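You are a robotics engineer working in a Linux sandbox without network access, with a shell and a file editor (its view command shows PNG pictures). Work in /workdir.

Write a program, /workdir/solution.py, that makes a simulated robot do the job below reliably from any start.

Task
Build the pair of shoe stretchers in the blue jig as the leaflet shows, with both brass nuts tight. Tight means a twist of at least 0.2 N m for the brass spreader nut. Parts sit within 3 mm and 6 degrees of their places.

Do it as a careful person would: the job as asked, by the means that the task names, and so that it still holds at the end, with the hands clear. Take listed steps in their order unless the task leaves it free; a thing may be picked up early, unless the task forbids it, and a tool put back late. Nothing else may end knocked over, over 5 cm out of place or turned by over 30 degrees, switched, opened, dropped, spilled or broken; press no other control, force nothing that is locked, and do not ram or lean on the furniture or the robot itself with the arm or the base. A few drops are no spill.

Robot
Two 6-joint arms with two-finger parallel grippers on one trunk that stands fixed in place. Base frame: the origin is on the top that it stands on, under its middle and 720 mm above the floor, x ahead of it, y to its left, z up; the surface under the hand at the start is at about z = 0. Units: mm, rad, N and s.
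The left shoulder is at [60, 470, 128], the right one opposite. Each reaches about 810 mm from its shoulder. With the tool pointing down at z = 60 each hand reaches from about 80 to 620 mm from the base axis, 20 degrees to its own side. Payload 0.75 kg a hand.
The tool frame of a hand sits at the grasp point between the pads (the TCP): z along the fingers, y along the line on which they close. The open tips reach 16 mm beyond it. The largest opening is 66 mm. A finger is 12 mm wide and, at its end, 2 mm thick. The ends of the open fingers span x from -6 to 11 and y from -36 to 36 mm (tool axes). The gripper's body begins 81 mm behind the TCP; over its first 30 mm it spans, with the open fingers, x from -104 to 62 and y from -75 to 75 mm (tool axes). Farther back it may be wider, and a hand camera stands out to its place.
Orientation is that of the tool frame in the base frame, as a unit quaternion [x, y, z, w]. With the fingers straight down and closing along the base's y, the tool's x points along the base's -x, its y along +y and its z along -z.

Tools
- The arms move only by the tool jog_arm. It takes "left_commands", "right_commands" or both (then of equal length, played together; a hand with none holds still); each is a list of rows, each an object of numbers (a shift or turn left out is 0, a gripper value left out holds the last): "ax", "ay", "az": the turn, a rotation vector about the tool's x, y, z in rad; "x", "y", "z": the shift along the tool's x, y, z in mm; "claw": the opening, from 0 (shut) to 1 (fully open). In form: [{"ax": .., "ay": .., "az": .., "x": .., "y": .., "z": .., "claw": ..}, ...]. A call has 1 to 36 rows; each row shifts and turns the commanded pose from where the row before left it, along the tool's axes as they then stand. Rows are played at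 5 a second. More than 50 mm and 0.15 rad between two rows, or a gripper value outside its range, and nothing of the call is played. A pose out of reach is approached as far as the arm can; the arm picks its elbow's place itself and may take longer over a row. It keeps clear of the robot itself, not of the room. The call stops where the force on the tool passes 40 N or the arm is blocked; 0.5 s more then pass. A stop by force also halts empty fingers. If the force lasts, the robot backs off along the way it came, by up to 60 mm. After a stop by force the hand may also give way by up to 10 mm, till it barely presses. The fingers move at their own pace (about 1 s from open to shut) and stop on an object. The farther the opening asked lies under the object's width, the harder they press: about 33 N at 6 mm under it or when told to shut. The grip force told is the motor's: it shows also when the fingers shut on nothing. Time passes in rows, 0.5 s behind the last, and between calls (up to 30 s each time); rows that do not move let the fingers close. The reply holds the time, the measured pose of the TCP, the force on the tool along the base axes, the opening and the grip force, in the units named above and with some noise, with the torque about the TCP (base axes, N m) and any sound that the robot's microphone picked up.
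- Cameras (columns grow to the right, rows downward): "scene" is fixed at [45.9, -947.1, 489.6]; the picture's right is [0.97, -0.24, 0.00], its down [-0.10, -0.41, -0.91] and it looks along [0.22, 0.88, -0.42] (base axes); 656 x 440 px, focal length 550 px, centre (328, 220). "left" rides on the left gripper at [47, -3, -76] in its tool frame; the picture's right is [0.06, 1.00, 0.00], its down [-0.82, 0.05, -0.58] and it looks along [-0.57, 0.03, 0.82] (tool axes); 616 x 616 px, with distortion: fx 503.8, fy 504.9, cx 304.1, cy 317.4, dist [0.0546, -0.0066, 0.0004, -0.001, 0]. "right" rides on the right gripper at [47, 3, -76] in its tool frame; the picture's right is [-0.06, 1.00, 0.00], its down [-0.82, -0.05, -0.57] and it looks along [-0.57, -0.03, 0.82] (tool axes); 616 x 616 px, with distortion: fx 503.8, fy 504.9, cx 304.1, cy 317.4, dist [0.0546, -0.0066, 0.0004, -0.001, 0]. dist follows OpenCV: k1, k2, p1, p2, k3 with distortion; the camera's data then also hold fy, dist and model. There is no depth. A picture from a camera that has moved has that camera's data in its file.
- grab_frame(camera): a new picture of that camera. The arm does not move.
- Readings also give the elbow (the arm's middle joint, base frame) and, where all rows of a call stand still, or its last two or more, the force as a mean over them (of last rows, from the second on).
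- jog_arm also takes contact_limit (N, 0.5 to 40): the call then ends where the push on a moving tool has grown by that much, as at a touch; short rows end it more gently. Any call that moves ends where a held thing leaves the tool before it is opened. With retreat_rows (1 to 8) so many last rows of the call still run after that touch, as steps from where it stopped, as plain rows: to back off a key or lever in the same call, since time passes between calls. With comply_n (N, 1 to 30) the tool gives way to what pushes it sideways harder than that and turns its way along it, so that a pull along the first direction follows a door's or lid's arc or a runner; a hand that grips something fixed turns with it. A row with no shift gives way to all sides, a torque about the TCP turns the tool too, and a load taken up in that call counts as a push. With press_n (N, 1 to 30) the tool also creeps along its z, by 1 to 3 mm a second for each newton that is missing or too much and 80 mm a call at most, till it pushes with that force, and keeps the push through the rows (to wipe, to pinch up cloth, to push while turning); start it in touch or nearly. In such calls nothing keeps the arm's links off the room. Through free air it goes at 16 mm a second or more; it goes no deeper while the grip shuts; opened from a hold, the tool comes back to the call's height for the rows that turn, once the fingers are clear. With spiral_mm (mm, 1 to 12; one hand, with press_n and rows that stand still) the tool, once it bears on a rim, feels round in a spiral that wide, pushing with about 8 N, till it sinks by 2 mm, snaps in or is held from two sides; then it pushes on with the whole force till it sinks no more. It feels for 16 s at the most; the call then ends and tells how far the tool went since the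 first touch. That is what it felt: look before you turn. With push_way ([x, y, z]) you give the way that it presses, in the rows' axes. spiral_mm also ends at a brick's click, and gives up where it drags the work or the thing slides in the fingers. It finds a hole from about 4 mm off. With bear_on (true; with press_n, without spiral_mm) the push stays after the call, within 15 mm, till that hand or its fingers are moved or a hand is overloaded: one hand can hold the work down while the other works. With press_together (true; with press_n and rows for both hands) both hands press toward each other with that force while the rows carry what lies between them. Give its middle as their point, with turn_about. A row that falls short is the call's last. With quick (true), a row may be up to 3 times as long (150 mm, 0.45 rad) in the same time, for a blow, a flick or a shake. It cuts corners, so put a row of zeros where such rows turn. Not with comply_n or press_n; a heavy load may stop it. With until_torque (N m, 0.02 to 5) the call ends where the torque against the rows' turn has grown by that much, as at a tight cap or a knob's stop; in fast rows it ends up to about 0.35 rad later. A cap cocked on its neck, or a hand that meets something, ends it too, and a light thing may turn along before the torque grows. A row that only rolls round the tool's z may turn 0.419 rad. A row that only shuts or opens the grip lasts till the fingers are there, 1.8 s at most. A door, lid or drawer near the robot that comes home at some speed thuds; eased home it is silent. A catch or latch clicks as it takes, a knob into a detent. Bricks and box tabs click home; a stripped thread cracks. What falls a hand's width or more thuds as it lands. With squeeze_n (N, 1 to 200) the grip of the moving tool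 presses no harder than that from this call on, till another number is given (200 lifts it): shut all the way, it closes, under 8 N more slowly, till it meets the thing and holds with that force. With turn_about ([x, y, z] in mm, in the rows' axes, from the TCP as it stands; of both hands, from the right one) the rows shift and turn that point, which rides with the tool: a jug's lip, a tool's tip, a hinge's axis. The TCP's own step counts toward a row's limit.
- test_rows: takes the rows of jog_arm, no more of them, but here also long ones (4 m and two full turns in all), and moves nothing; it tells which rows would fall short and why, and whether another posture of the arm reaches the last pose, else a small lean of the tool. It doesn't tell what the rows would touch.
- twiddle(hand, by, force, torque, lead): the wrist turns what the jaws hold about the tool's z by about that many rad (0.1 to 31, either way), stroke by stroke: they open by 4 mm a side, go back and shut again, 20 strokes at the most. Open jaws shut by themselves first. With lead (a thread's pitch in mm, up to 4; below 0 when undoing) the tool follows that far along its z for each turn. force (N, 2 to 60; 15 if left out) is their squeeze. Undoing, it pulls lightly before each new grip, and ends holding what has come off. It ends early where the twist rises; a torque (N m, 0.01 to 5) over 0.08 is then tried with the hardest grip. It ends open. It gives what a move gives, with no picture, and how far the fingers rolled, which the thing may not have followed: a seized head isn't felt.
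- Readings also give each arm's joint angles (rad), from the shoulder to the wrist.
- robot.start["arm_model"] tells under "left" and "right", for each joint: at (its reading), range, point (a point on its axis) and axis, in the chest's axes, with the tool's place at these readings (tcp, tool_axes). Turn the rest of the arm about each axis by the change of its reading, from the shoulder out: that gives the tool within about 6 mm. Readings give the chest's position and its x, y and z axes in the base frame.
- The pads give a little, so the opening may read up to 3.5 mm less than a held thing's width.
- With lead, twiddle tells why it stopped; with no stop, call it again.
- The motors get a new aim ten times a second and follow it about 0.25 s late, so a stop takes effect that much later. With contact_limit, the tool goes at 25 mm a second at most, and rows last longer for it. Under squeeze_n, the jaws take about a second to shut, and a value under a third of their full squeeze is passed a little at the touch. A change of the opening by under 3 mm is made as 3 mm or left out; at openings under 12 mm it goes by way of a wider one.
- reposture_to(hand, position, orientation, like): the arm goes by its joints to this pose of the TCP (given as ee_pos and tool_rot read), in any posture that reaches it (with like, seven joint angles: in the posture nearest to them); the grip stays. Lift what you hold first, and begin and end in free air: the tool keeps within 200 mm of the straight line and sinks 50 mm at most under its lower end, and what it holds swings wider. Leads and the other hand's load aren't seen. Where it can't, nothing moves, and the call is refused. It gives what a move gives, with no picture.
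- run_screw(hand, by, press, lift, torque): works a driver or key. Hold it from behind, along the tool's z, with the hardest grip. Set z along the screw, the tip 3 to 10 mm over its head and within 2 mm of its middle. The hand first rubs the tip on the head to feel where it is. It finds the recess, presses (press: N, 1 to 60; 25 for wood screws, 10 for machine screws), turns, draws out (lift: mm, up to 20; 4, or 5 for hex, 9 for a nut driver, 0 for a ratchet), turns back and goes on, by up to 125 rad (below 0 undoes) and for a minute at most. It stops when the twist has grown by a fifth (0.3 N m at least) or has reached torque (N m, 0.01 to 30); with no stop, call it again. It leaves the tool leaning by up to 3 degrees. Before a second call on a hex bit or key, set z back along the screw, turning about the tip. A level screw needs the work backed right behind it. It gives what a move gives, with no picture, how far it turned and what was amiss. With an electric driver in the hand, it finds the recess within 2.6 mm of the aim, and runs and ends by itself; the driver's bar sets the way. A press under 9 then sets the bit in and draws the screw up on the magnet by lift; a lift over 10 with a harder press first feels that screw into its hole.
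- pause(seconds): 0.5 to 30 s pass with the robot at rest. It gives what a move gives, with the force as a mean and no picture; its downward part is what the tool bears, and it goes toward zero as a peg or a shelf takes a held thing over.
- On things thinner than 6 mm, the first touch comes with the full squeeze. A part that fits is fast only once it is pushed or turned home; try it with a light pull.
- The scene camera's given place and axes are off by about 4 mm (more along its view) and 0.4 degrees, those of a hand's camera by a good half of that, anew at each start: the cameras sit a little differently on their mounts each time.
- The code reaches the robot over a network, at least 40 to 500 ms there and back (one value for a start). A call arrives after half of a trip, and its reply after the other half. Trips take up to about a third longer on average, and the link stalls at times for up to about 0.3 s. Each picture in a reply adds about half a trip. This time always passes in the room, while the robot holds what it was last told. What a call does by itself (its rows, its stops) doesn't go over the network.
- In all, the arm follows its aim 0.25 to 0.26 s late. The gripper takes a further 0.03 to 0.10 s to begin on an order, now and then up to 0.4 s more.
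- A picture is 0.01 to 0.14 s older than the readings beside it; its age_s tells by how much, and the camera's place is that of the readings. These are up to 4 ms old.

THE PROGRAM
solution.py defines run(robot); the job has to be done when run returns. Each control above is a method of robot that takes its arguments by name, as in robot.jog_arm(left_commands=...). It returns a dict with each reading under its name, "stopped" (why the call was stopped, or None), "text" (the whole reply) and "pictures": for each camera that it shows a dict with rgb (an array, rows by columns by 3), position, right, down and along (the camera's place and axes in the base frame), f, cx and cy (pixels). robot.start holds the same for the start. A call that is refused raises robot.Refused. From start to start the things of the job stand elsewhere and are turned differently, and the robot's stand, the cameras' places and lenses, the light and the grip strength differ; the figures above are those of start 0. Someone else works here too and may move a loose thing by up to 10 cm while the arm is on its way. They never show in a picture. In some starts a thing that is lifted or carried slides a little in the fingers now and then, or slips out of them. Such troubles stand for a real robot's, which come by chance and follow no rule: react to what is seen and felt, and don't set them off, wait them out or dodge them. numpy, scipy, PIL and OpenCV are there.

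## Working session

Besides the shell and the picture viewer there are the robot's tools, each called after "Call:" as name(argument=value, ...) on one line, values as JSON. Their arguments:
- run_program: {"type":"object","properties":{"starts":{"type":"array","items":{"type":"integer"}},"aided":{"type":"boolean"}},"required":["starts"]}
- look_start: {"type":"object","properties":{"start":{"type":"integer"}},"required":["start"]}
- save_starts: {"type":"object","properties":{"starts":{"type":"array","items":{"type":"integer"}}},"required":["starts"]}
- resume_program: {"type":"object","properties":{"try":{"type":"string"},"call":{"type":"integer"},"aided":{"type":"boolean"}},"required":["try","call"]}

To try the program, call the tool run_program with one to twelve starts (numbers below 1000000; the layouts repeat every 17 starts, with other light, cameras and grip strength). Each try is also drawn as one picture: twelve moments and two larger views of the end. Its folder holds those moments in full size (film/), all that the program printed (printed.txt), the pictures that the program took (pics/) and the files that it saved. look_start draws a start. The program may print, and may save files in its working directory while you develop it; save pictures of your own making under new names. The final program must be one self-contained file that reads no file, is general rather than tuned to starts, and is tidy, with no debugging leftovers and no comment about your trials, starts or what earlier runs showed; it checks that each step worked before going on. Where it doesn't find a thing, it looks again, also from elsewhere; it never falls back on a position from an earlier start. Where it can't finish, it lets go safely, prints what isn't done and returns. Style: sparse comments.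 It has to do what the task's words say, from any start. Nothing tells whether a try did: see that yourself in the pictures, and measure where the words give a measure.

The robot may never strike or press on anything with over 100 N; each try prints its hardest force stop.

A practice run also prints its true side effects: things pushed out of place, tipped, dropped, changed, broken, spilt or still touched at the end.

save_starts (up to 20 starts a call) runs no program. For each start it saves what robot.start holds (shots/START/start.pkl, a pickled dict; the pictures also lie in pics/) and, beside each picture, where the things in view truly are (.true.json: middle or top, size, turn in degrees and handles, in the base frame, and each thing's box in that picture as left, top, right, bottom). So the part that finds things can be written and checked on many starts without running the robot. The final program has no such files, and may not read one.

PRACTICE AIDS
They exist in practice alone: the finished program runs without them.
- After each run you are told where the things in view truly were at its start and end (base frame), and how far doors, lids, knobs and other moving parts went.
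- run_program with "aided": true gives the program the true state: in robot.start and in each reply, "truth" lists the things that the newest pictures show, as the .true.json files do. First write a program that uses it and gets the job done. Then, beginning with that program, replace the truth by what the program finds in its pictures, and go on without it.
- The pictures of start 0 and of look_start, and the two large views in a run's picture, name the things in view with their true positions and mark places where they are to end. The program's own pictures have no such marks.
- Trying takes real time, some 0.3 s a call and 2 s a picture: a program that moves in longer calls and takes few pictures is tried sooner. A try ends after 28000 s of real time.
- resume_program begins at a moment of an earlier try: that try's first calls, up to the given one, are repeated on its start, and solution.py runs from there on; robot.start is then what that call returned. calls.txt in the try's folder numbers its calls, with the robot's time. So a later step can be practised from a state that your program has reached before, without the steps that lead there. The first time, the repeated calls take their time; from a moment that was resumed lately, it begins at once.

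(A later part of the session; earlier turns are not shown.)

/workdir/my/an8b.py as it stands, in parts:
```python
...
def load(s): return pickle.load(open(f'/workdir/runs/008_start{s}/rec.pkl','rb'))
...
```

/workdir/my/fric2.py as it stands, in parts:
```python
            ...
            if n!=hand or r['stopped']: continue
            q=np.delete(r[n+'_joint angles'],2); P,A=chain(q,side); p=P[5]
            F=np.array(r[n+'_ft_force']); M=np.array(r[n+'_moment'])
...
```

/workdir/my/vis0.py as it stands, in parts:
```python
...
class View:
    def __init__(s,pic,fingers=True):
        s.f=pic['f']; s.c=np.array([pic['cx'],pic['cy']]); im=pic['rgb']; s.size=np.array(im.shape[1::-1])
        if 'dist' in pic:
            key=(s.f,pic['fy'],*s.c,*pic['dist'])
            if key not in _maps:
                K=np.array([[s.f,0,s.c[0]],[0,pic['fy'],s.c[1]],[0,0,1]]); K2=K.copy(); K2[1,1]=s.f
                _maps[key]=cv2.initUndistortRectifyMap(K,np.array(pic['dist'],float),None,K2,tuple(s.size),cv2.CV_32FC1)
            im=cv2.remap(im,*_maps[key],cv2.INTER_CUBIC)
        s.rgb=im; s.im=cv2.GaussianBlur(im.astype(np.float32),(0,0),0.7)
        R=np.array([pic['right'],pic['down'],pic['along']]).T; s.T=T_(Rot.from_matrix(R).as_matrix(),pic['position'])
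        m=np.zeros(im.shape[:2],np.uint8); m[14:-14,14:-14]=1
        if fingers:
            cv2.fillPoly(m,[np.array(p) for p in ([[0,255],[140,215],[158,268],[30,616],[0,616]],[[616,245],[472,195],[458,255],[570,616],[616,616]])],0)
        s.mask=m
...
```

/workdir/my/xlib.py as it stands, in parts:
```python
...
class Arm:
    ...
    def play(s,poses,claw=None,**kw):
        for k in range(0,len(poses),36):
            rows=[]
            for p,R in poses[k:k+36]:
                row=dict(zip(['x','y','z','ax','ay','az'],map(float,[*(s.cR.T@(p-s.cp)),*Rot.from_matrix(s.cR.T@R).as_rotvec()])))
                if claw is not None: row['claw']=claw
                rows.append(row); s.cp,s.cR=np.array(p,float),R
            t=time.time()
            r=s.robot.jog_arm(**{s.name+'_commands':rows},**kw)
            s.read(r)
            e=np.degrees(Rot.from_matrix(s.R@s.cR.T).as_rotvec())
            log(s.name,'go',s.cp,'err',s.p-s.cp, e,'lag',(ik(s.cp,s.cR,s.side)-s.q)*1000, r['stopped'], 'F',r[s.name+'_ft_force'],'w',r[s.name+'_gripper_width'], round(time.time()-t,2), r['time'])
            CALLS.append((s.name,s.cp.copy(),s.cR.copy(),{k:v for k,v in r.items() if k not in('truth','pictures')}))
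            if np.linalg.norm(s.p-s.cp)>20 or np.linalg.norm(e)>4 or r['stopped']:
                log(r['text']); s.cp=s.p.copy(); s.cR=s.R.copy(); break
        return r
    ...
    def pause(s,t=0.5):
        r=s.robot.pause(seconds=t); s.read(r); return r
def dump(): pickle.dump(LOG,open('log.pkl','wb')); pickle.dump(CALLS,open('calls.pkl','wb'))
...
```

View /workdir/my/a.png

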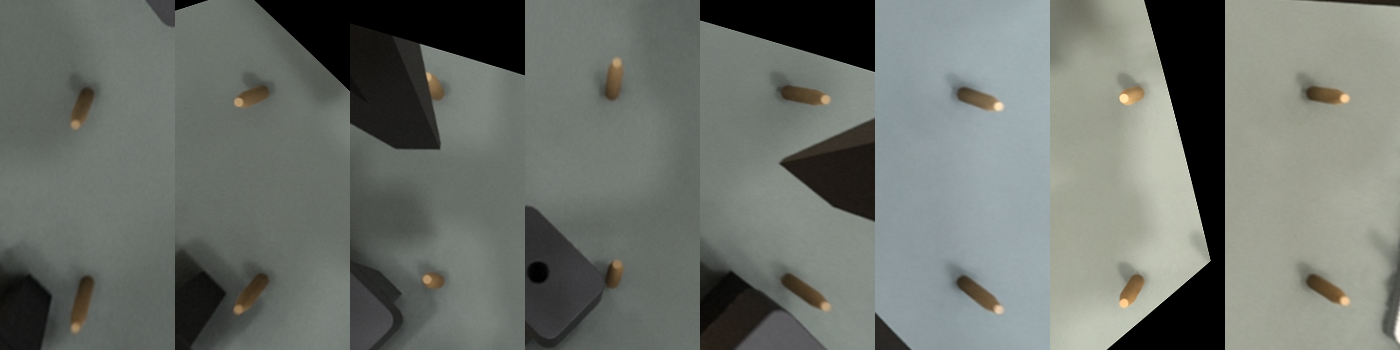

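```bash
mkdir -p /workdir/my/src; cd /workdir/my; python - <<'EOF'
import pickle,numpy as np
for s in (0,1,5,11,16):
    d=pickle.load(open(f'/workdir/shots/{s}/start.pkl','rb'))
    print(s,d['chest position'],d['left_ee_pos'],d['right_ee_pos'],d['arm_model']['left']['joints'][0] if 'joints' in d['arm_model']['left'] else list(d['arm_model']['left'])[:3], round(d['pictures']['left']['f'],1))
print(list(d.keys()))
EOF
cat > src/a_geometry.py <<'EOF'
"""Builds the two shoe stretchers in the jig.

Each arm calibrates itself on the jig, finds the parts by fitting their outlines to its pictures, and sets
them in place in the leaflet's order. Lengths are in mm. The work frame has its origin on the table under the
middle of the jig, x toward the toe end and z up.
"""
import functools
import itertools

import cv2
import numpy as np
from scipy.spatial import ConvexHull
from scipy.spatial.transform import Rotation

cv2.setNumThreads(1)
X, Y, Z = np.eye(3)


class Trouble(Exception):
    """A step went wrong and has to be tried again."""


# ---------------------------------------------------------------- poses

def make(position=(0, 0, 0), rotation=np.eye(3)):
    position, rotation = np.asarray(position, float), np.asarray(rotation, float)
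    pose = np.zeros(np.broadcast_shapes(position.shape[:-1], rotation.shape[:-2]) + (4, 4))
    pose[..., :3, :3], pose[..., :3, 3], pose[..., 3, 3] = rotation, position, 1
    return pose


def shift(x=0.0, y=0.0, z=0.0):
    return make((x, y, z))


def turn(axis, angle):
    angle = np.asarray(angle, float)[..., None, None]
    k = np.cross(np.eye(3), axis)
    return make(rotation=np.eye(3) + np.sin(angle) * k + (1 - np.cos(angle)) * (k @ k))


def inv(pose):
    back = np.swapaxes(pose[..., :3, :3], -1, -2)
    return make(-(back @ pose[..., :3, 3:])[..., 0], back)


def apply(pose, points):
    return points @ np.swapaxes(pose[..., :3, :3], -1, -2) + (pose[..., None, :3, 3] if pose.ndim > 2 else pose[:3, 3])


def exp6(twist):
    return make(twist[..., :3], Rotation.from_rotvec(twist[..., 3:]).as_matrix())


def log6(pose):
    return np.concatenate([pose[..., :3, 3], Rotation.from_matrix(pose[..., :3, :3]).as_rotvec()], -1)


def norm(v):
    return np.linalg.norm(v, axis=-1)


def unit(v):
    return v / norm(v)[..., None]


def stiffness(*sigmas):
    return np.diag(1 / np.array(sigmas, float) ** 2)


def degrees(start, stop, step):
    return np.radians(np.arange(start, stop + step / 2, step))


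EOF
cat > src/b_shapes.py <<'EOF'
# ---------------------------------------------------------------- shapes

def box(x0, x1, y0, y1):
    return np.array([[x0, y0], [x1, y0], [x1, y1], [x0, y1]], float)


def ring(x, y, radius, count=16):
    a = np.arange(count) * 2 * np.pi / count
    return np.c_[x + radius * np.cos(a), y + radius * np.sin(a)]


def rounded(x0, x1, y0, y1, radius):
    a = degrees(180, 270, 22.5)
    centres = box(x0 + radius, x1 - radius, y0 + radius, y1 - radius)
    return np.vstack([c + radius * np.c_[np.cos(a + k * np.pi / 2), np.sin(a + k * np.pi / 2)]
                      for k, c in enumerate(centres)])


def at(outline, *heights):
    return np.vstack([np.c_[outline, np.full(len(outline), float(z))] for z in heights])


def planes_of(points):
    return np.unique(np.round(ConvexHull(points).equations, 5), axis=0)


def outside(planes, points):
    """How far each point lies outside a convex solid, at least."""
    return (points @ planes[:, :3].T + planes[:, 3]).max(-1)


def skin(points, spacing):
    """Points spread over the hull of the given ones."""
    found = []
    for corners in points[ConvexHull(points).simplices]:
        n = int(norm(corners - np.roll(corners, 1, 0)).max() / spacing * 1.5) + 1
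        i, j = np.triu_indices(n + 1)
        found.append(np.c_[i, j - i, n - j] / n @ corners)
    found = np.vstack([points] + found)
    return found[np.unique(np.round(found / spacing), axis=0, return_index=True)[1]]


class Shape:
    """Convex solids together with the edges that can show in a picture."""
    SMOOTH, SHARP = 0, 1

    def __init__(self):
        self.solids, self.corners, self.lines = [], [], []

    def solid(self, points, sharp=50, drawn=True):
        hull = ConvexHull(points)
        self.solids.append(planes_of(points))
        self.corners.append(points[hull.vertices])
        normals = hull.equations[:, :3]
        for face, k in itertools.product(range(len(normals) if drawn else 0), range(3)):
            other, ends = hull.neighbors[face, k], points[np.delete(hull.simplices[face], k)]
            bend = normals[face] @ normals[other]
            if other > face and bend < 0.999999:
                self.line(*ends, normals[face], normals[other], bend < np.cos(np.radians(sharp)))
        return self

    def line(self, a, b, normal, other, sharp=True):
        stops = np.linspace(a, b, int(np.ceil(norm(b - a) / 12)) + 1)
        self.lines += [np.r_[p, q, normal, other, sharp] for p, q in zip(stops, stops[1:])]

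    def loop(self, points, normal):
        for a, b in zip(points, np.roll(points, -1, 0)):
            self.line(a, b, normal, normal)
        return self

    def bore(self, x, y, radius):
        rim, planes = ring(x, y, radius), self.solids[0]
        upper = planes[planes[:, 2] > 0.05]
        top = (-(rim @ upper[:, :2].T + upper[:, 3]) / upper[:, 2]).min(1)
        return self.loop(np.c_[rim, top], Z).loop(at(rim, 0), -Z)

    @functools.cached_property
    def edges(self):
        return np.array(self.lines)

    @functools.cached_property
    def hull(self):
        points = np.vstack(self.corners)
        return points[ConvexHull(points).vertices]

    @functools.cached_property
    def middle(self):
        return (self.hull.min(0) + self.hull.max(0)) / 2

    @functools.cached_property
    def radius(self):
        return norm(self.hull - self.middle).max()

    @functools.cached_property
    def surface(self):
        return np.vstack([skin(points, 3.0) for points in self.corners])

    def hides(self, eye, points):
        hidden = np.zeros(len(points), bool)
        for planes in self.solids:
            a = planes[:, :3] @ eye + planes[:, 3] + 0.25
            b = points @ planes[:, :3].T + planes[:, 3] + 0.25
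            t = a / np.where(a == b, 1e-9, a - b)
            enter = np.where((a > 0) & (b <= 0), t, 0).max(1)
            leave = np.where((a <= 0) & (b > 0), t, 1).min(1)
            hidden |= (enter < leave) & ~((a > 0) & (b > 0)).any(1)
        return hidden


def spine_shape():
    shape = Shape().solid(at(rounded(0.3, 57.7, -14.7, 14.7, 4.5), 0, 4))
    shape.solid(at(rounded(132.3, 205.7, -29.7, 29.7, 4.5), 0, 4))
    for x in (52.3, 133.3):
        shape.solid(at(box(x, x + 4.2, -13.5, 13.5), 3, 21))
    for y in (-8, 8):
        shape.solid(at(ring(y, 15.1, 3.9, 20), 55.5, 134.3)[:, [2, 0, 1]])
    for x, y, top in ((10, 0, 30), (35, 0, 30), (158, -25, 30), (158, 25, 30), (196, -23, 24), (196, 23, 24)):
        shape.solid(np.vstack([at(ring(x, y, 3), 3, top - 2.5), at(ring(x, y, 1.5), top + 0.3)]))
    return shape.solid(at(ring(170, 0, 3), 3, 56.8))


def toe_shape(hand):
    section = np.array([(0, 0), (.9, 0), (.97, .2), (1, .33), (.96, .58), (.86, .76), (.66, .93), (.45, .99), (0, 1)])
    stations = ((0, 28.9, 33.4), (17.8, 32.5, 33.4), (44.1, 33, 33.3), (61.1, 30.65, 29.6), (76.7, 26.4, 24.5),
                (89.7, 20.2, 19.3), (100, 12, 14.2), (105.2, 3.7, 9.25))
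    points = np.vstack([at(section * [hand * width, height], x)[:, [2, 0, 1]] for x, width, height in stations])
    return Shape().solid(points).bore(18, 15 * hand, 3.5).bore(56, 13 * hand, 3.5)


def heel_shape():
    a, points = degrees(-90, 90, 15), []
    for z, half, length, bend in ((0, 20.45, 52.2, 31.5), (5.3, 22.15, 54.7, 34.4), (23, 22, 54.8, 34.8),
                                  (37.5, 19.75, 52, 32.7), (42, 16.75, 48, 29.2)):
        back = np.c_[-bend - (length - bend) * np.cos(a), half * np.sin(a)]
        points.append(at(np.vstack([back, [[0, half], [0, -half]]]), z))
    return Shape().solid(np.vstack(points)).bore(-15.1, 0, 3.5).bore(-40.1, 0, 3.5)


def wedge_shape():
    shape = Shape().solid(at(rounded(-15, 15, -19.9, 19.9, 5), 18.2, 26.9))
    shape.solid(np.vstack([at(box(-15, 15, -6.5, 6.5), 0), at(box(-15, 15, -9.55, 9.55), 18.6)]))
    return shape.bore(0, 0, 3.6)


def nut_shape():
    return Shape().solid(at(ring(0, 0, 12.8, 32), 0, 11.9)).bore(0, 0, 3.1)


MAT, JIG_TOP, POCKET_FLOOR, STATION = 11.0, 25.0, 21.0, 55.0
JIG_RIM = rounded(-135, 135, -104.9, 104.9, 7.8)
JIG = Shape().solid(at(JIG_RIM, MAT, JIG_TOP), drawn=False).loop(at(JIG_RIM, JIG_TOP), Z)


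def bench_shape():
    shape = Shape().solid(at(JIG_RIM, MAT, JIG_TOP), drawn=False).loop(at(JIG_RIM, JIG_TOP), Z)
    for y, (x0, x1, half) in itertools.product((-STATION, STATION), ((12.4, 88.95, 31.25), (-119.55, -59.1, 16.25))):
        rim = at(box(x0, x1, y - half, y + half), JIG_TOP)
        for a, b, wall in zip(rim, np.roll(rim, -1, 0), (Y, -X, -Y, X)):
            shape.line(a, b, wall, Z)
    return shape.loop(at(box(-146.4, 146.1, -416.6, 416.6), MAT - 0.25), Z)


BENCH = bench_shape()
PEGS = Shape().solid(at(ring(0, 365, 2.7, 8), MAT, 23)).solid(at(ring(75, 365, 2.7, 8), MAT, 23))
BOARD = at(box(-150, 150, -420, 420), -50, MAT)

MAX_OPENING = 66.0
FINGER = np.vstack([at(box(-3.5, 8.5, 0, 2), 16), at(box(-25, 30, 1, 23), -44), at(box(-19, 24, 1, 25), -74)])
HAND_BODY = [at(box(-22, 27, -76, 76), -72, -98), at(box(25, 62, -14, 14), -63, -90),
             at(box(-108, -22, -23, 23), -80, -128), at(box(-32, 32, -42, 42), -95, -230)]


def fingers(opening):
    return [(FINGER + Y * opening / 2) * [1, side, 1] for side in (-1, 1)]


EOF
cat > src/c_arm.py <<'EOF'
# ---------------------------------------------------------------- arms

UPPER_ARM, FOREARM, HAND = np.array([59.55, 0, 300]), 300.0, 199.75
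LOWEST = np.array([-2.95, -1.72, 0.42, -2.9, 0.3, -2.93])
HIGHEST = np.array([2.95, 1.15, 2.95, 2.9, 2.1, 2.93])
PLAY = np.array([5.5, 12, 11, 4, 3, 8]) / 1000
TRAVEL = np.array([2, 2, 1.5, 1, 1, 0.7])
DOWN = turn(Y, np.pi)
CALIBRATION_PRIOR = stiffness(*[0.04] * 6, 30, 30, 6, 0.008, 0.008, 0.06, *[2.5] * 3, *[0.005] * 3)
VIEW_NOISE = np.diag(np.array([0.3] * 3 + [0.001] * 3) ** 2)


def forward(q, side):
    """The tool's pose seen from the shoulder."""
    q = np.moveaxis(q, -1, 0)
    return (turn(Z, -side * q[0]) @ turn(Y, q[1]) @ make(UPPER_ARM) @ turn(Y, q[2]) @ shift(z=FOREARM)
            @ turn(Z, -side * q[3]) @ turn(Y, q[4]) @ shift(z=HAND) @ turn(Z, -side * q[5]))


def inverse(pose, side):
    wrist = pose[..., :3, 3] - HAND * pose[..., :3, 2]
    heading, upper = np.arctan2(wrist[..., 1], wrist[..., 0]), norm(UPPER_ARM)
    bend = np.arccos(np.clip((norm(wrist) ** 2 - upper ** 2 - FOREARM ** 2) / (2 * upper * FOREARM), -1, 1))
    crook = np.arctan2(UPPER_ARM[0], UPPER_ARM[2])
    lean = (np.arctan2(norm(wrist[..., :2]), wrist[..., 2]) - crook
            - np.arctan2(FOREARM * np.sin(bend), upper + FOREARM * np.cos(bend)))
    m = inv(turn(Z, heading) @ turn(Y, lean + bend + crook)) @ pose
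    return np.stack([-side * heading, lean, bend + crook, -side * np.arctan2(m[..., 1, 2], m[..., 0, 2]),
                     np.arccos(np.clip(m[..., 2, 2], -1, 1)), -side * np.arctan2(m[..., 2, 1], -m[..., 2, 0])], -1)


def camera_pose(picture):
    axes = np.array([picture['right'], picture['down'], picture['along']]).T
    return make(picture['position'], Rotation.from_matrix(axes).as_matrix())


class Arm:
    """One arm. Its joint offsets, its place and its camera's mount are learnt from pictures of the bench."""

    def __init__(self, robot, name):
        self.robot, self.name, self.side = robot, name, 1 if name == 'left' else -1
        reply = robot.pause(seconds=1)
        angles = np.delete(reply[name + '_joint angles'], 2)
        self.shoulder = np.array(reply[name + '_ee_pos']) - forward(angles, self.side)[:3, 3]
        self.read(reply)
        self.lead = np.zeros(6)
        self.base = make(self.shoulder)
        self.mount = inv(self.base @ forward(self.q, self.side)) @ camera_pose(self.picture())
        self.errors, self.spread, self.sightings = np.zeros(18), np.linalg.inv(CALIBRATION_PRIOR), []
        self.load = None

    def read(self, reply):
        pose = forward(np.delete(reply[self.name + '_joint angles'], 2), self.side)
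        pose[:3, 3] = reply[self.name + '_ee_pos'] - self.shoulder
        self.q, self.opening = inverse(pose, self.side), reply[self.name + '_gripper_width']
        return reply

    def call(self, control, **arguments):
        return self.read(getattr(self.robot, control)(**arguments))

    def picture(self):
        return self.robot.grab_frame(camera=self.name)['pictures'][self.name]

    def joints_at(self, picture):
        return inverse(make(-self.shoulder) @ camera_pose(picture) @ inv(self.mount), self.side)

    @property
    def root(self):
        return self.base @ exp6(self.errors[6:12])

    @property
    def eye(self):
        return self.mount @ exp6(self.errors[12:])

    def tool(self, q=None):
        return self.root @ forward((self.q if q is None else q) + self.errors[:6], self.side)

    def solve(self, pose):
        """Joint readings for tool poses, and how far they keep from the joints' limits."""
        q = inverse(inv(self.root) @ pose, self.side) - self.errors[:6]
        low, high = np.minimum(q, q + self.errors[:6]), np.maximum(q, q + self.errors[:6])
        return q, np.minimum(low - LOWEST, HIGHEST - high).min(-1)

    def camera_model(self, q):
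        """Camera poses at these readings, and their change with each calibration value."""
        e = (self.errors + np.vstack([np.zeros(18), np.eye(18) * 1e-5]))
        poses = ((self.base @ exp6(e[:, 6:12])) @ forward(q[:, None] + e[:, :6], self.side)
                 @ (self.mount @ exp6(e[:, 12:])))
        change = log6((inv(poses[:, :1]) @ poses[:, 1:]).reshape(-1, 4, 4)).reshape(-1, 18, 6) / 1e-5
        return poses[:, 0], np.swapaxes(change, 1, 2)

    def learn(self, q, camera, information):
        weight = np.linalg.inv(np.linalg.inv(information + 1e-6 * np.eye(6)) + VIEW_NOISE)
        self.sightings.append((q, camera, weight))
        q, cameras, weights = map(np.array, zip(*self.sightings))
        trust = np.ones(len(q))
        for _ in range(4):
            poses, jacobian = self.camera_model(q)
            miss = log6(inv(poses) @ cameras)
            weighted = np.swapaxes(jacobian, 1, 2) @ weights * trust[:, None, None]
            self.spread = np.linalg.inv(CALIBRATION_PRIOR + (weighted @ jacobian).sum(0))
            step = self.spread @ (np.einsum('nij,nj->i', weighted, miss) - CALIBRATION_PRIOR @ self.errors)
            self.errors = self.errors + step
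            miss -= jacobian @ step
            trust = 1 / (1 + np.einsum('ni,nij,nj->n', miss, weights, miss) / 25)

    def jog(self, rows, **options):
        return self.call('jog_arm', **{self.name + '_commands': rows}, **options)

    def follow(self, path, opening=None, pace=45.0, touching=False):
        """Go through joint readings, leading each moving joint by the play that its friction causes."""
        aim, lead, begin = self.q.copy(), self.lead.copy(), self.q
        command, rows = aim + lead, []
        for q in path:
            moving = np.abs(q - aim) > 0.0008
            lead = np.where(moving, np.sign(q - aim) * PLAY, lead)
            stride, aim = np.abs(q - aim).max(), np.where(moving, q, aim)
            for count in itertools.count(int(stride / 0.2) + 1):
                poses = forward(np.linspace(command, aim + lead, count + 1), self.side)
                steps = log6(inv(poses[:-1]) @ poses[1:])
                if norm(steps[:, :3]).max() <= pace and norm(steps[:, 3:]).max() <= 0.145:
                    break
            rows += [dict(zip(('x', 'y', 'z', 'ax', 'ay', 'az'), map(float, step))) for step in steps]
            command = aim + lead
        if opening is not None:
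            rows[0]['claw'] = float(np.clip(opening / MAX_OPENING, 0, 1))
        for first in range(0, len(rows), 36):
            reply = self.jog(rows[first:first + 36])
            if reply['stopped'] or 'out of reach' in reply['text']:
                self.lead = np.zeros(6)
                raise Trouble(f'the {self.name} arm was stopped on its way')
        self.lead = command - self.q
        if not touching:
            moved = np.clip(np.abs(self.q - begin) / 0.03, 0, 1) * (np.abs(aim - begin) > 0.0008)
            self.lead = np.clip(self.lead + moved * (lead - self.lead), -1.3 * PLAY, 1.3 * PLAY)

    def glide(self, target, step=12.0, **options):
        """Go in a straight line."""
        start = self.tool()
        twist = log6(inv(start) @ target)
        count = int(max(norm(twist[:3]) / step, norm(twist[3:]) / 0.1)) + 1
        path, margin = self.solve(start @ exp6(np.linspace(0, twist, count + 1)[1:]))
        if margin.min() < -0.1 or np.abs(np.diff([self.q, *path], axis=0)).max() > 1:
            raise Trouble(f'the {self.name} arm cannot go that way')
        self.follow(path, **options)

    def grip(self, opening):
        self.jog([{'claw': float(np.clip(opening / MAX_OPENING, 0, 1))}])


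EOF
```

```text
0 [0.0, -0.2, 128.0] [317.2, 156.2, 220.9] [330.8, -120.9, 245.8] ['at', 'range', 'point'] 503.8
1 [-0.1, 0.0, 128.1] [348.4, 54.3, 218.7] [381.0, -233.4, 221.3] ['at', 'range', 'point'] 503.8
5 [0.2, -0.1, 128.1] [347.6, 59.5, 219.0] [319.0, -150.1, 221.2] ['at', 'range', 'point'] 503.8
11 [0.2, -0.1, 127.8] [324.1, 139.4, 220.1] [304.5, -180.6, 287.2] ['at', 'range', 'point'] 503.8
16 [0.3, 0.1, 128.1] [336.9, 104.1, 220.0] [315.4, -158.5, 247.0] ['at', 'range', 'point'] 503.8
['stopped', 'text', 'time', 'left_ee_pos', 'left_tool_rot', 'left_ft_force', 'left_moment', 'left_gripper_width', 'left_grasp_force', 'left_joint angles', 'left_elbow', 'right_ee_pos', 'right_tool_rot', 'right_ft_force', 'right_moment', 'right_gripper_width', 'right_grasp_force', 'right_joint angles', 'right_elbow', 'chest position', 'chest axes', 'pictures', 'arm_model']
```

```bash
cd /workdir/my; cat > src/d_vision.py <<'EOF'
# ---------------------------------------------------------------- pictures

@functools.lru_cache
def lens_maps(f, fy, cx, cy, distortion, size):
    given, ideal = (np.array([[f, 0, cx], [0, v, cy], [0, 0, 1]]) for v in (fy, f))
    return cv2.initUndistortRectifyMap(given, np.array(distortion, float), None, ideal, size, cv2.CV_32FC1)


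def sample(image, pixels):
    pixels = pixels.astype(np.float32)
    return cv2.remap(image, pixels[..., 0], pixels[..., 1], cv2.INTER_LINEAR, borderMode=cv2.BORDER_REPLICATE)


class View:
    """A hand camera's picture, free of distortion, with the fingers masked out."""

    def __init__(self, arm, picture):
        self.focal, self.centre = picture['f'], np.array([picture['cx'], picture['cy']])
        self.size = picture['rgb'].shape[1::-1]
        maps = lens_maps(self.focal, picture['fy'], *self.centre, tuple(picture['dist']), self.size)
        self.image = cv2.GaussianBlur(cv2.remap(picture['rgb'], *maps, cv2.INTER_CUBIC), (0, 0), 0.7)
        self.arm, self.q, self.opening, self.sighting = arm, arm.joints_at(picture), arm.opening, None
        self.update()

    def update(self):
        self.pose = self.arm.tool(self.q) @ self.arm.eye
        if self.sighting:
            _, camera, weight = self.sighting
            self.pose = self.pose @ exp6(VIEW_NOISE @ weight @ log6(inv(self.pose) @ camera))
        self.tool = self.pose @ inv(self.arm.eye)
        hidden = np.ones(self.size[::-1], np.uint8)
        hidden[8:-8, 8:-8] = 0
        for finger in fingers(self.opening):
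            cv2.fillConvexPoly(hidden, cv2.convexHull(self.project(apply(self.tool, finger)).astype(np.int32)), 1)
        doubt = np.sqrt(np.diag(self.arm.spread)[12:14].max())
        self.free = cv2.dilate(hidden, np.ones((int(13 + 16 * doubt),) * 2, np.uint8)) == 0

    def project(self, points):
        local = (points - self.pose[:3, 3]) @ self.pose[:3, :3]
        return local[..., :2] / np.maximum(local[..., 2:], 5) * self.focal + self.centre

    def rays(self, pixels):
        flat = (pixels - self.centre) / self.focal
        return unit(np.concatenate([flat, np.ones_like(flat[..., :1])], -1)) @ self.pose[:3, :3].T

    def on_plane(self, pixels, height):
        rays = self.rays(pixels)
        return self.pose[:3, 3] + rays * (height - self.pose[2, 3]) / np.minimum(rays[..., 2:], -0.05)

    def sees(self, points):
        cells = np.clip(np.round(self.project(points)), 0, np.array(self.size) - 1).astype(int)
        return self.free[cells[..., 1], cells[..., 0]] & ((points - self.pose[:3, 3]) @ self.pose[:3, 2] > 15)

    def blueness(self):
        light = np.log(self.image + np.float32(8))
        return cv2.GaussianBlur(light[..., 2] - light[..., 0], (0, 0), 1)

    def outline(self, shape, pose, blockers=(), step=4):
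        """Visible points on the shape's edges, with their pixels and the edges' outward normals."""
        eye, edges = apply(inv(pose), self.pose[:3, 3]), shape.edges
        toward = unit(eye - edges[:, :3])
        front, other = (toward * edges[:, 6:9]).sum(1), (toward * edges[:, 9:12]).sum(1)
        edges = edges[(front * other < 0) | (edges[:, 12] > 0) & (np.minimum(front, other) > 0.15)]
        ends = apply(pose, edges[:, :6].reshape(-1, 3))
        near = self.sees(ends).reshape(-1, 2).any(1)
        if not near.any():
            return np.zeros((0, 3)), np.zeros((0, 2)), np.zeros((0, 2))
        edges, (a, b) = edges[near], np.swapaxes(self.project(ends).reshape(-1, 2, 2)[near], 0, 1)
        length = norm(b - a) + 1e-9
        total = np.r_[0, np.cumsum(length)]
        along = np.arange(step / 2, total[-1], step)
        i = np.searchsorted(total, along) - 1
        t = ((along - total[i]) / length[i])[:, None]
        local = edges[i, :3] * (1 - t) + edges[i, 3:6] * t
        points = apply(pose, local)
        pixels, normals = self.project(points), (b - a)[i][:, ::-1] * [1, -1] / length[i, None]
        outward = self.project(apply(pose, local + 0.2 * (edges[i, 6:9] + edges[i, 9:12]))) - pixels
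        normals *= np.where((outward * normals).sum(1) < 0, -1, 1)[:, None]
        shown = self.sees(points) & ~shape.hides(eye, local)
        for blocker, place in blockers:
            back = inv(place)
            origin, ray = apply(back, self.pose[:3, 3]), unit(points - self.pose[:3, 3]) @ place[:3, :3]
            close = shown & (norm(np.cross(blocker.middle - origin, ray)) < blocker.radius)
            if close.any():
                shown[close] = ~blocker.hides(origin, apply(back, points[close]))
        return points[shown], pixels[shown], normals[shown]

    def nearest_edges(self, pixels, normals, span, mask=None):
        """Offsets along the normals to the likeliest edge, and how distinct each is."""
        reach = np.arange(-int(span) - 2, int(span) + 3.0)
        line = pixels[:, None] + normals[:, None] * reach[:, None]
        aside = normals[:, None, ::-1] * [1.2, -1.2]
        profile = sum(sample(self.image if mask is None else mask, line + k * aside) / 3 for k in (-1, 0, 1))
        slope = (profile[:, 2:] - profile[:, :-2]) / 2
        slope = norm(slope) if mask is None else np.maximum(-slope, 0)
        peaks = (slope[:, 1:-1] >= slope[:, :-2]) & (slope[:, 1:-1] > slope[:, 2:])
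        k = (peaks * np.sqrt(slope[:, 1:-1]) * np.exp(-1.5 * (reach[2:-2] / span) ** 2)).argmax(1)
        rows = np.arange(len(k))
        before, top, after = (slope[rows, k + i] for i in range(3))
        weight = peaks[rows, k] * np.clip(top / 3 - 0.4, 0, 1)
        offset = reach[k + 2] + 0.5 * (before - after) / np.minimum(before - 2 * top + after, -1e-6)
        return np.where(weight > 0, offset, 0), weight

    def pull(self, points, normals):
        """How far each point's pixel moves along its normal when the point moves."""
        local = (points - self.pose[:3, 3]) @ self.pose[:3, :3]
        depth = local[:, 2:]
        return np.c_[normals, -(normals * local[:, :2]).sum(1, keepdims=True) / depth] * self.focal / depth \
            @ self.pose[:3, :3].T


def align(shape, pose, views, spans, prior, pivot=None, blockers=(), mask=None):
    """Move a shape onto the edges in the pictures. Gives its pose, the share of edges found and the information."""
    pivot = make(apply(pose, shape.middle)) if pivot is None else pivot
    start, total = inv(pivot) @ pose, np.eye(4)
    for span in spans:
        rows = []
        for view in views:
            points, pixels, normals = view.outline(shape, pose, blockers, 4 if span < 6 else 6)
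            if len(points):
                pull = view.pull(points, normals) @ pivot[:3, :3]
                rows.append(np.c_[pull, np.cross(apply(inv(pivot), points), pull),
                                  np.column_stack(view.nearest_edges(pixels, normals, span, mask))])
        if sum(map(len, rows)) < 12:
            return pose, 0.0, np.zeros((6, 6))
        rows = np.vstack(rows)
        jacobian, offset, distinct = rows[:, :6], rows[:, 6], rows[:, 7]
        step, scale, gone = np.zeros(6), max(span / 2, 0.6), log6(total)
        for _ in range(6):
            weighted = jacobian.T * distinct / (1 + ((offset - jacobian @ step) / scale) ** 2) ** 2 / (2 * scale) ** 2
            information = weighted @ jacobian
            step = np.linalg.solve(information + prior, weighted @ offset - prior @ gone)
            scale = max(scale * 0.75, span / 8, 0.6)
        total = exp6(step) @ total
        pose = pivot @ total @ start
    return pose, (distinct / (1 + (offset - jacobian @ step) ** 4)).mean(), information


def find_jig(view):
    """The pose of the blue rectangle that the picture shows, or None."""
    cells = np.stack(np.meshgrid(np.arange(20, 700, 4.0), np.arange(-400, 400, 4.0), indexing='ij'), -1)
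    points = np.dstack([cells, np.full(cells.shape[:2], JIG_TOP)])
    seen = view.sees(points).astype(np.float32)
    blue = sample(view.blueness(), view.project(points)) * seen
    offsets = np.stack(np.meshgrid(*[np.arange(-216, 217, 4.0)] * 2, [0.0], indexing='ij'), -1)[:, :, 0]
    best = (0.12, None)
    for yaw in degrees(-30, 30, 3):
        beyond = (np.abs(apply(turn(Z, -yaw), offsets)[..., :2]) - JIG_RIM.max(0)).max(-1)
        inner, outer = (beyond < 0).astype(np.float32), ((beyond > 0) & (beyond < 30)).astype(np.float32)
        (a, count), (b, rim) = ([cv2.filter2D(m, -1, k, borderType=0) for m in (blue, seen)] for k in (inner, outer))
        contrast = (a / (count + 1) - b / (rim + 1)) * (count > 0.6 * inner.sum()) * (rim > 0.4 * outer.sum())
        peak = np.unravel_index(contrast.argmax(), contrast.shape)
        if contrast[peak] > best[0]:
            best = (contrast[peak], shift(*cells[peak]) @ turn(Z, yaw))
    return best[1]


def calibrate(view, blockers):
    """Teach the arm what the bench's edges in this picture tell."""
    arm, pose = view.arm, np.eye(4)
    jacobian = arm.camera_model(view.q[None])[1][0]
    spread = jacobian @ arm.spread @ jacobian.T + VIEW_NOISE
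    sigma, prior = np.sqrt(np.diag(spread)), np.linalg.inv(spread * 4)
    span = 2 * view.focal * (sigma[3:].max() + sigma[:3].max() / max(view.pose[2, 3] - MAT, 60))
    if span > 12:
        blue, probes = view.blueness(), at(np.mgrid[-120:121:20, -200:201:20].reshape(2, -1).T, JIG_TOP)
        probes = probes[view.sees(probes)]
        if len(probes) < 40:
            return False
        low, high = np.percentile(sample(blue, view.project(probes)[None]), (12, 75))
        mask = cv2.GaussianBlur(np.clip(((blue - low) / (high - low + 0.01) - 0.3) / 0.4, 0, 1) * 100, (0, 0), 1)
        pose = align(JIG, pose, [view], np.geomspace(min(span, 60), 6, 6), prior, view.pose, blockers, mask)[0]
    pivot = view.pose
    pose, score, information = align(BENCH, pose, [view], (min(span, 5), 3, 2.5), prior, pivot, blockers)
    if score < 0.5:
        return False
    arm.learn(view.q, inv(pose) @ pivot, information)
    view.sighting = arm.sightings[-1]
    view.update()
    return True


EOF
cat > src/f_cell.py <<'EOF'
# ---------------------------------------------------------------- moving among things

HAND_PLANES = [planes_of(points) for points in HAND_BODY]
FINGER_PLANES = planes_of(FINGER)
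HAND_POINTS = np.vstack([skin(points, 16.0) for points in HAND_BODY])
FINGER_POINTS = skin(FINGER, 7.0)


def hand_distance(points, opening):
    """How far points, given in the tool's frame, keep from the hand."""
    points = points[(np.abs(points - [-23, 0, -107]) < [115, 106, 153]).all(1)]
    if not len(points):
        return 30.0
    folded = np.c_[points[:, 0], np.abs(points[:, 1]) - opening / 2, points[:, 2]]
    upper = points[points[:, 2] < -33]
    return min([30.0, outside(FINGER_PLANES, folded).min()]
               + [outside(planes, upper).min() for planes in HAND_PLANES if len(upper)])


class Cell:
    """The two arms and what is known of the things around them."""

    def __init__(self, robot):
        self.arms = [Arm(robot, 'left'), Arm(robot, 'right')]
        self.parts, self.fixtures, self.ceiling = [], [], 110.0
        self.pegs = PEGS.surface
        self.random = np.random.default_rng(0)
        for arm in self.arms:
            arm.follow([self.rest(arm)], MAX_OPENING)

    @staticmethod
    def rest(arm):
        return inverse(shift(230, -arm.side * 150, 90) @ DOWN, arm.side)

    def furnish(self):
        base = self.arms[0].root @ make(-self.arms[0].shoulder)
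        solids = [BOARD, JIG.hull, apply(base, at(ring(0, 0, 55), -10, 70)), apply(base, at(ring(0, 0, 35), 0, 500)),
                  np.vstack([at(box(170, 420, -275, 275), 0), at(box(340, 420, -275, 275), 280)])]
        for arm in self.arms:
            solids += [apply(arm.root, at(ring(0, 0, 90), -128, 60)), apply(arm.root, at(box(-110, 110, -110, 110), -138, -108))]
        self.fixtures = [planes_of(points) for points in solids]

    def blockers(self, but=None):
        return [(part.shape, part.pose) for part in self.parts if part is not but and part.pose is not None]

    def clearance(self, tool, opening, load=None, ignore=None):
        """The least gap between the hand, with a load given as (shape, pose in the hand), and its surroundings."""
        mine = [FINGER_POINTS + Y * opening / 2, (FINGER_POINTS + Y * opening / 2) * [1, -1, 1], HAND_POINTS]
        if load:
            mine.append(apply(load[1], load[0].sparse))
        mine = apply(tool, np.vstack(mine))
        gap = mine[:, 2].min() - self.ceiling
        low, high = mine.min(0), mine.max(0)
        for planes in self.fixtures:
            if (np.where(planes[:, :3] > 0, low, high) * planes[:, :3]).sum(1).__add__(planes[:, 3]).max() < 30:
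                gap = min(gap, outside(planes, mine).min())
        near = [part.points for part in self.parts if part is not ignore and part.pose is not None] + [self.pegs]
        near = np.vstack(near)
        near = apply(inv(tool), near[((near > low - 30) & (near < high + 30)).all(1)])
        gap = min(gap, hand_distance(near, opening))
        if load and len(near):
            near = apply(inv(load[1]), near)
            near = near[norm(near - load[0].middle) < load[0].radius + 30]
            if len(near):
                gap = min(gap, outside(load[0].envelope, near).min())
        return gap

    def travel(self, arm, goal, opening=None):
        """Go to joint readings by the lowest arch that keeps clear of everything."""
        span, width = goal - arm.q, max(arm.opening, opening or 0)
        count = int(max(norm(arm.tool(goal)[:3, 3] - arm.tool()[:3, 3]) / 40, np.abs(span).max() / 0.13)) + 2
        wanted = min(14, *(self.clearance(arm.tool(q), width, arm.load) - 2 for q in (arm.q, goal)))
        best = (-np.inf, None)
        for lift, steep in ((0, 0), (.07, 0), (.15, 0), (.07, 1), (.15, 1), (.28, 0), (.28, 1), (.45, 1)):
            t = np.linspace(0, 1, count + 1)
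            arch = np.minimum(1, 4 * np.minimum(t, 1 - t))
            if steep:
                t, arch = np.r_[0, 0, t, 1, 1], np.r_[0, .5, np.ones(count + 1), .5, 0]
            path = arm.q + t[:, None] * span + arch[:, None] * lift * np.array([0, -1, 0, 0, 0.7, 0])
            path[1:-1] = np.clip(path[1:-1], LOWEST, HIGHEST)
            gap = np.inf
            for tool in arm.tool(np.vstack([path[1:-1], (path[1:] + path[:-1]) / 2])):
                gap = min(gap, self.clearance(tool, width, arm.load))
                if gap <= best[0]:
                    break
            best = max(best, (gap, path), key=lambda option: option[0])
            if gap >= wanted:
                break
        if best[0] < min(wanted, 3) - 3:
            raise Trouble(f'the {arm.name} arm finds no free way')
        arm.follow([*best[1][1:], goal], opening)

    def use(self, arm):
        other = self.arms[arm is self.arms[0]]
        if np.abs(other.q - self.rest(other)).max() > 0.1:
            self.travel(other, self.rest(other))

    def snap(self, arm):
        view = View(arm, arm.picture())
        held = [(arm.load[0], view.tool @ arm.load[1])] if arm.load else []
        calibrate(view, self.blockers() + held)
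        return view

    def viewpoints(self, arm, targets, distances, pitches=degrees(-10, 35, 15)):
        """Joint readings and camera poses from which the arm can look straight at the targets."""
        facing = (turn(Z, degrees(0, 340, 20))[:, None] @ turn(Y, pitches) @ DOWN).reshape(-1, 4, 4)
        facing = facing @ make(rotation=arm.eye[:3, :3])
        cameras = np.concatenate([make(target) @ facing @ shift(z=-d) for target in targets for d in distances])
        q, margin = arm.solve(cameras @ inv(arm.eye))
        return q[margin > 0], cameras[margin > 0]

    def visit(self, arm, q, cost, gap=20):
        """Take a picture from the cheapest free one of these joint readings. Gives it with its index."""
        self.use(arm)
        for i in np.argsort(cost)[:150]:
            if np.isfinite(cost[i]) and self.clearance(arm.tool(q[i]), MAX_OPENING) > gap:
                self.travel(arm, q[i], MAX_OPENING)
                return self.snap(arm), i
        raise Trouble(f'the {arm.name} arm finds no place to look from')

    def learn_arm(self, arm):
        for distance, x in itertools.product((380, 440), (340, 260, 420)):
            q, _ = self.viewpoints(arm, [(x, 0, JIG_TOP)], [distance], degrees(-10, 20, 10))
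            self.use(arm)
            arm.follow(np.linspace(arm.q, q[norm((q - self.rest(arm)) * TRAVEL).argmin()], 4)[[1, 2, 3, 3]])
            view = View(arm, arm.picture())
            jig = find_jig(view)
            if jig is not None:
                arm.base = inv(jig) @ arm.base
                view.update()
                if calibrate(view, ()):
                    break
                arm.base = make(arm.shoulder)
        else:
            raise Trouble('the jig is not to be seen')
        q, cameras = self.viewpoints(arm, [(x, arm.side * 35, JIG_TOP) for x in (-50, 40)], (230, 320))
        jacobians = arm.camera_model(q)[1]
        for _ in range(12):
            spread = jacobians @ arm.spread @ np.swapaxes(jacobians, 1, 2)
            news = np.linalg.slogdet(np.eye(6) + np.linalg.inv(VIEW_NOISE) @ spread)[1]
            cost = 0.5 * norm((q - arm.q) * TRAVEL) - news + 30 * np.maximum(arm.side * -cameras[:, 1, 3] / 100 - 0.5, 0)
            _, i = self.visit(arm, q, cost)
            q, cameras, jacobians = (np.delete(a, i, 0) for a in (q, cameras, jacobians))
            if len(arm.sightings) >= 8:
                return
        raise Trouble(f'the {arm.name} camera does not make out the jig')

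    def survey(self, arm):
        """Pictures that show every place on the arm's side of the table twice."""
        grid = np.mgrid[-290:231:40, -20:521:40].reshape(2, -1).T * [1, arm.side] + self.random.uniform(-15, 15, 2)
        places = at(grid, 20)
        places = places[np.all([outside(planes, places) > 10 for planes in self.fixtures[2:]], 0)]
        q, cameras = self.viewpoints(arm, places[self.random.permutation(len(places))[:70]], (310,), degrees(10, 35, 12))
        probe, shown = View(arm, arm.picture()), []
        around = places[:, None] + at(ring(0, 0, 45, 6), 0)
        for probe.pose in cameras:
            shown.append(probe.sees(around).all(1) & (unit(probe.pose[:3, 3] - places)[:, 2] > 0.75))
        shown, views = np.array(shown), []
        need = 2.0 * shown.any(0)
        while len(views) < 14 and (shown @ need).max() > 5:
            view, i = self.visit(arm, q, -(shown @ need) / (4 + norm((q - arm.q) * TRAVEL)))
            views.append(view)
            need = np.where(shown[i], (need > 1) * 0.5, need)
            shown[norm(cameras[:, :3, 3] - cameras[i, :3, 3]) < 50] = False
        return views


EOF
python - <<'EOF'
import re
p='/workdir/my/src/b_shapes.py'; s=open(p).read()
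s=s.replace('''    def hides(self, eye''','''    @functools.cached_property
    def sparse(self):
        return skin(self.hull, 8.0)

    @functools.cached_property
    def envelope(self):
        ways = unit(np.array([v for v in itertools.product((-2, -1, 0, 1, 2), repeat=3) if np.gcd.reduce(v) == 1]))
        return np.c_[ways, -(ways @ self.hull.T).max(1)]

    def hides(self, eye''').replace("    SMOOTH, SHARP = 0, 1\n","")
open(p,'w').write(s)
p='/workdir/my/src/f_cell.py'; s=open(p).read()
s=s.replace("(np.where(planes[:, :3] > 0, low, high) * planes[:, :3]).sum(1).__add__(planes[:, 3]).max() < 30","((np.where(planes[:, :3] > 0, low, high) * planes[:, :3]).sum(1) + planes[:, 3]).max() < 30")
open(p,'w').write(s)
EOF
cat > build.sh <<'EOF'
#!/bin/bash
cd /workdir/my; cat src/[a-z]_*.py > sol.py
EOF
chmod +x build.sh; ./build.sh
cat > dev.py <<'EOF'
# development wrapper: logs every call, keeps replies for offline replay
import os, sys, time, pickle, traceback
os.environ.setdefault('OPENBLAS_NUM_THREADS','1')
import numpy as np, cv2
np.set_printoptions(precision=2,suppress=True,linewidth=200)
LOGFILE='log.txt'
STATE=dict(n=0,pic=-1,time=0)
def log(*a):
    with open(LOGFILE,'a') as f: print(f"[{STATE['n']} p{STATE['pic']} t{STATE['time']:.0f}]",*a,file=f)
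class Recorder:
    def __init__(s,robot):
        s.robot=robot; s.start=robot.start; s.Refused=robot.Refused; s.f=open('tape.pkl','wb'); os.makedirs('tp',exist_ok=True)
    def __getattr__(s,name):
        def call(**kw):
            r=getattr(s.robot,name)(**kw); STATE['n']+=1; STATE['time']=r.get('time',STATE['time'])
            d=dict(r)
            if d.get('pictures'):
                d['pictures']={}
                for k,p in r['pictures'].items():
                    STATE['pic']+=1; cv2.imwrite(f"tp/{STATE['pic']}.png",p['rgb'][:,:,::-1],[cv2.IMWRITE_PNG_COMPRESSION,1]); d['pictures'][k]={**p,'rgb':STATE['pic']}
            pickle.dump((name,kw,d),s.f); s.f.flush()
            if r.get('stopped'): log('STOPPED',name,r['stopped'])
            return r
        return call
class End(BaseException): pass
def tape(run):
    f=open(f'{run}/tape.pkl','rb'); out=[]
    while True:
        try: out.append(pickle.load(f))
        except EOFError: return out
class Player:
    class Refused(Exception): pass
    def __init__(s,run,until=10**9): s.run=run; s.t=tape(run)[:until]; s.i=0; s.start={}; STATE.update(n=0,pic=-1,time=0)
    def __getattr__(s,name):
        def call(**kw):
            if s.i>=len(s.t): raise End('tape ended')
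            n,k,d=s.t[s.i]; s.i+=1
            if n!=name or set(k)!=set(kw): raise End(f'diverged at {s.i}: {n} {list(k)} vs {name} {list(kw)}')
            d=dict(d); STATE['n']+=1; STATE['time']=d.get('time',STATE['time'])
            if d.get('pictures'):
                d['pictures']={c:{**p,'rgb':cv2.imread(f"{s.run}/tp/{p['rgb']}.png")[:,:,::-1].copy()} for c,p in d['pictures'].items()}; STATE['pic']+=1
            return d
        return call
def draw(view,items=(),mask=True):
    im=view.image[:,:,::-1].copy()
    if mask: im[cv2.morphologyEx(view.free.astype(np.uint8),cv2.MORPH_GRADIENT,np.ones((2,2),np.uint8))>0]=(255,0,255)
    for sh,T in items:
        for p in view.outline(sh,T,step=3)[1]: cv2.circle(im,tuple(int(round(v)) for v in p),0,(0,255,0),-1)
    return np.ascontiguousarray(im[::-1,::-1])
def grid(ims,cols,path,size=None):
    ims=[cv2.resize(i,(size,size),interpolation=cv2.INTER_AREA) if size else i for i in ims]
    while len(ims)%cols: ims.append(np.zeros_like(ims[0]))
    cv2.imwrite(path,np.vstack([np.hstack(ims[i:i+cols]) for i in range(0,len(ims),cols)]))
EOF
cat > /workdir/solution.py <<'EOF'
import sys; sys.path.insert(0,'/workdir/my')
from dev import *
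import sol
from sol import *
def run(robot):
    robot=Recorder(robot) if not isinstance(robot,Player) else robot
    cal=sol.calibrate
    def c2(view,bl):
        t=time.process_time(); before=view.pose.copy(); ok=cal(view,bl); log('cal',view.arm.name,ok,log6(inv(before)@view.pose)*[1,1,1,1e3,1e3,1e3],round(t,1)); return ok
    sol.calibrate=c2
    cell=Cell(robot); views=[]
    for arm in cell.arms: cell.learn_arm(arm); log(arm.errors*([1e3]*6+[1,1,1,1e3,1e3,1e3]*2)); log(np.sqrt(np.diag(arm.spread))*([1e3]*6+[1,1,1,1e3,1e3,1e3]*2))
    cell.furnish()
    for arm in cell.arms[::-1]: views+=cell.survey(arm); log(arm.errors*([1e3]*6+[1,1,1,1e3,1e3,1e3]*2))
    for v in views: v.update()
    for a in cell.arms: a.robot=None
    pickle.dump((cell,views),open('cell.pkl','wb'))
    import resource; log('rss',resource.getrusage(0).ru_maxrss/1024,'cpu',time.process_time())
EOF
time python -c "import sol"
```

```text
real	0m0.423s
user	0m0.471s
sys	0m0.059s
```

Call:
run_program(starts=[5])

```text
start 5: the program ran to its end; ended at 229 s after 116 calls; force stops 0; side effects: none; picture: runs/010_start5/film.png
truly, at the start (base frame, mm): stretcher spine middle [343.0, 175.0, 39.0], turned -90.0 degrees; cedar toe half middle [407.0, -233.0, 27.0], turned -90.0 degrees; cedar toe half middle [407.0, -166.0, 27.0], turned -90.0 degrees; cedar heel block middle [221.0, -381.0, 32.0], turned -175.0 degrees; spreader wedge middle [557.0, 267.0, 14.0], turned -73.0 degrees; stretcher spine middle [343.0, 270.0, 39.0], turned -90.0 degrees; cedar toe half middle [372.0, -483.0, 17.0], turned -36.0 degrees; cedar toe half middle [407.0, -301.0, 27.0], turned -90.0 degrees; cedar heel block middle [256.0, -160.0, 32.0], turned -5.0 degrees; spreader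 wedge middle [465.0, 460.0, 15.0], turned 22.0 degrees; brass spreader nut middle [201.0, 431.0, 11.0], turned 114.0 degrees; brass spreader nut middle [212.0, -243.0, 17.0], turned 127.0 degrees; stretcher jig middle [348.0, 0.0, 18.0], turned -90.0 degrees; stretcher board middle [348.0, 0.0, 11.0], turned -90.0 degrees; leaflet middle [619.0, -59.0, 133.0], turned -88.0 degrees
truly, at the end (base frame, mm): stretcher spine middle [343.0, 175.0, 39.0], turned -90.0 degrees; cedar toe half middle [407.0, -233.0, 27.0], turned -90.0 degrees; cedar toe half middle [407.0, -166.0, 27.0], turned -90.0 degrees; cedar heel block middle [221.0, -381.0, 32.0], turned -175.0 degrees; spreader wedge middle [557.0, 267.0, 14.0], turned -73.0 degrees; stretcher spine middle [343.0, 270.0, 39.0], turned -90.0 degrees; cedar toe half middle [372.0, -483.0, 17.0], turned -36.0 degrees; cedar toe half middle [407.0, -301.0, 27.0], turned -90.0 degrees; cedar heel block middle [256.0, -160.0, 32.0], turned -5.0 degrees; spreader wedge middle [465.0, 460.0, 15.0], turned 22.0 degrees; brass spreader nut middle [201.0, 431.0, 11.0], turned 114.0 degrees; brass spreader nut middle [212.0, -243.0, 17.0], turned 127.0 degrees; leaflet middle [619.0, -59.0, 133.0], turned -88.0 degrees; stretcher jig middle [348.0, 0.0, 18.0], turned -90.0 degrees; stretcher board middle [348.0, 0.0, 11.0], turned -90.0 degrees
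```

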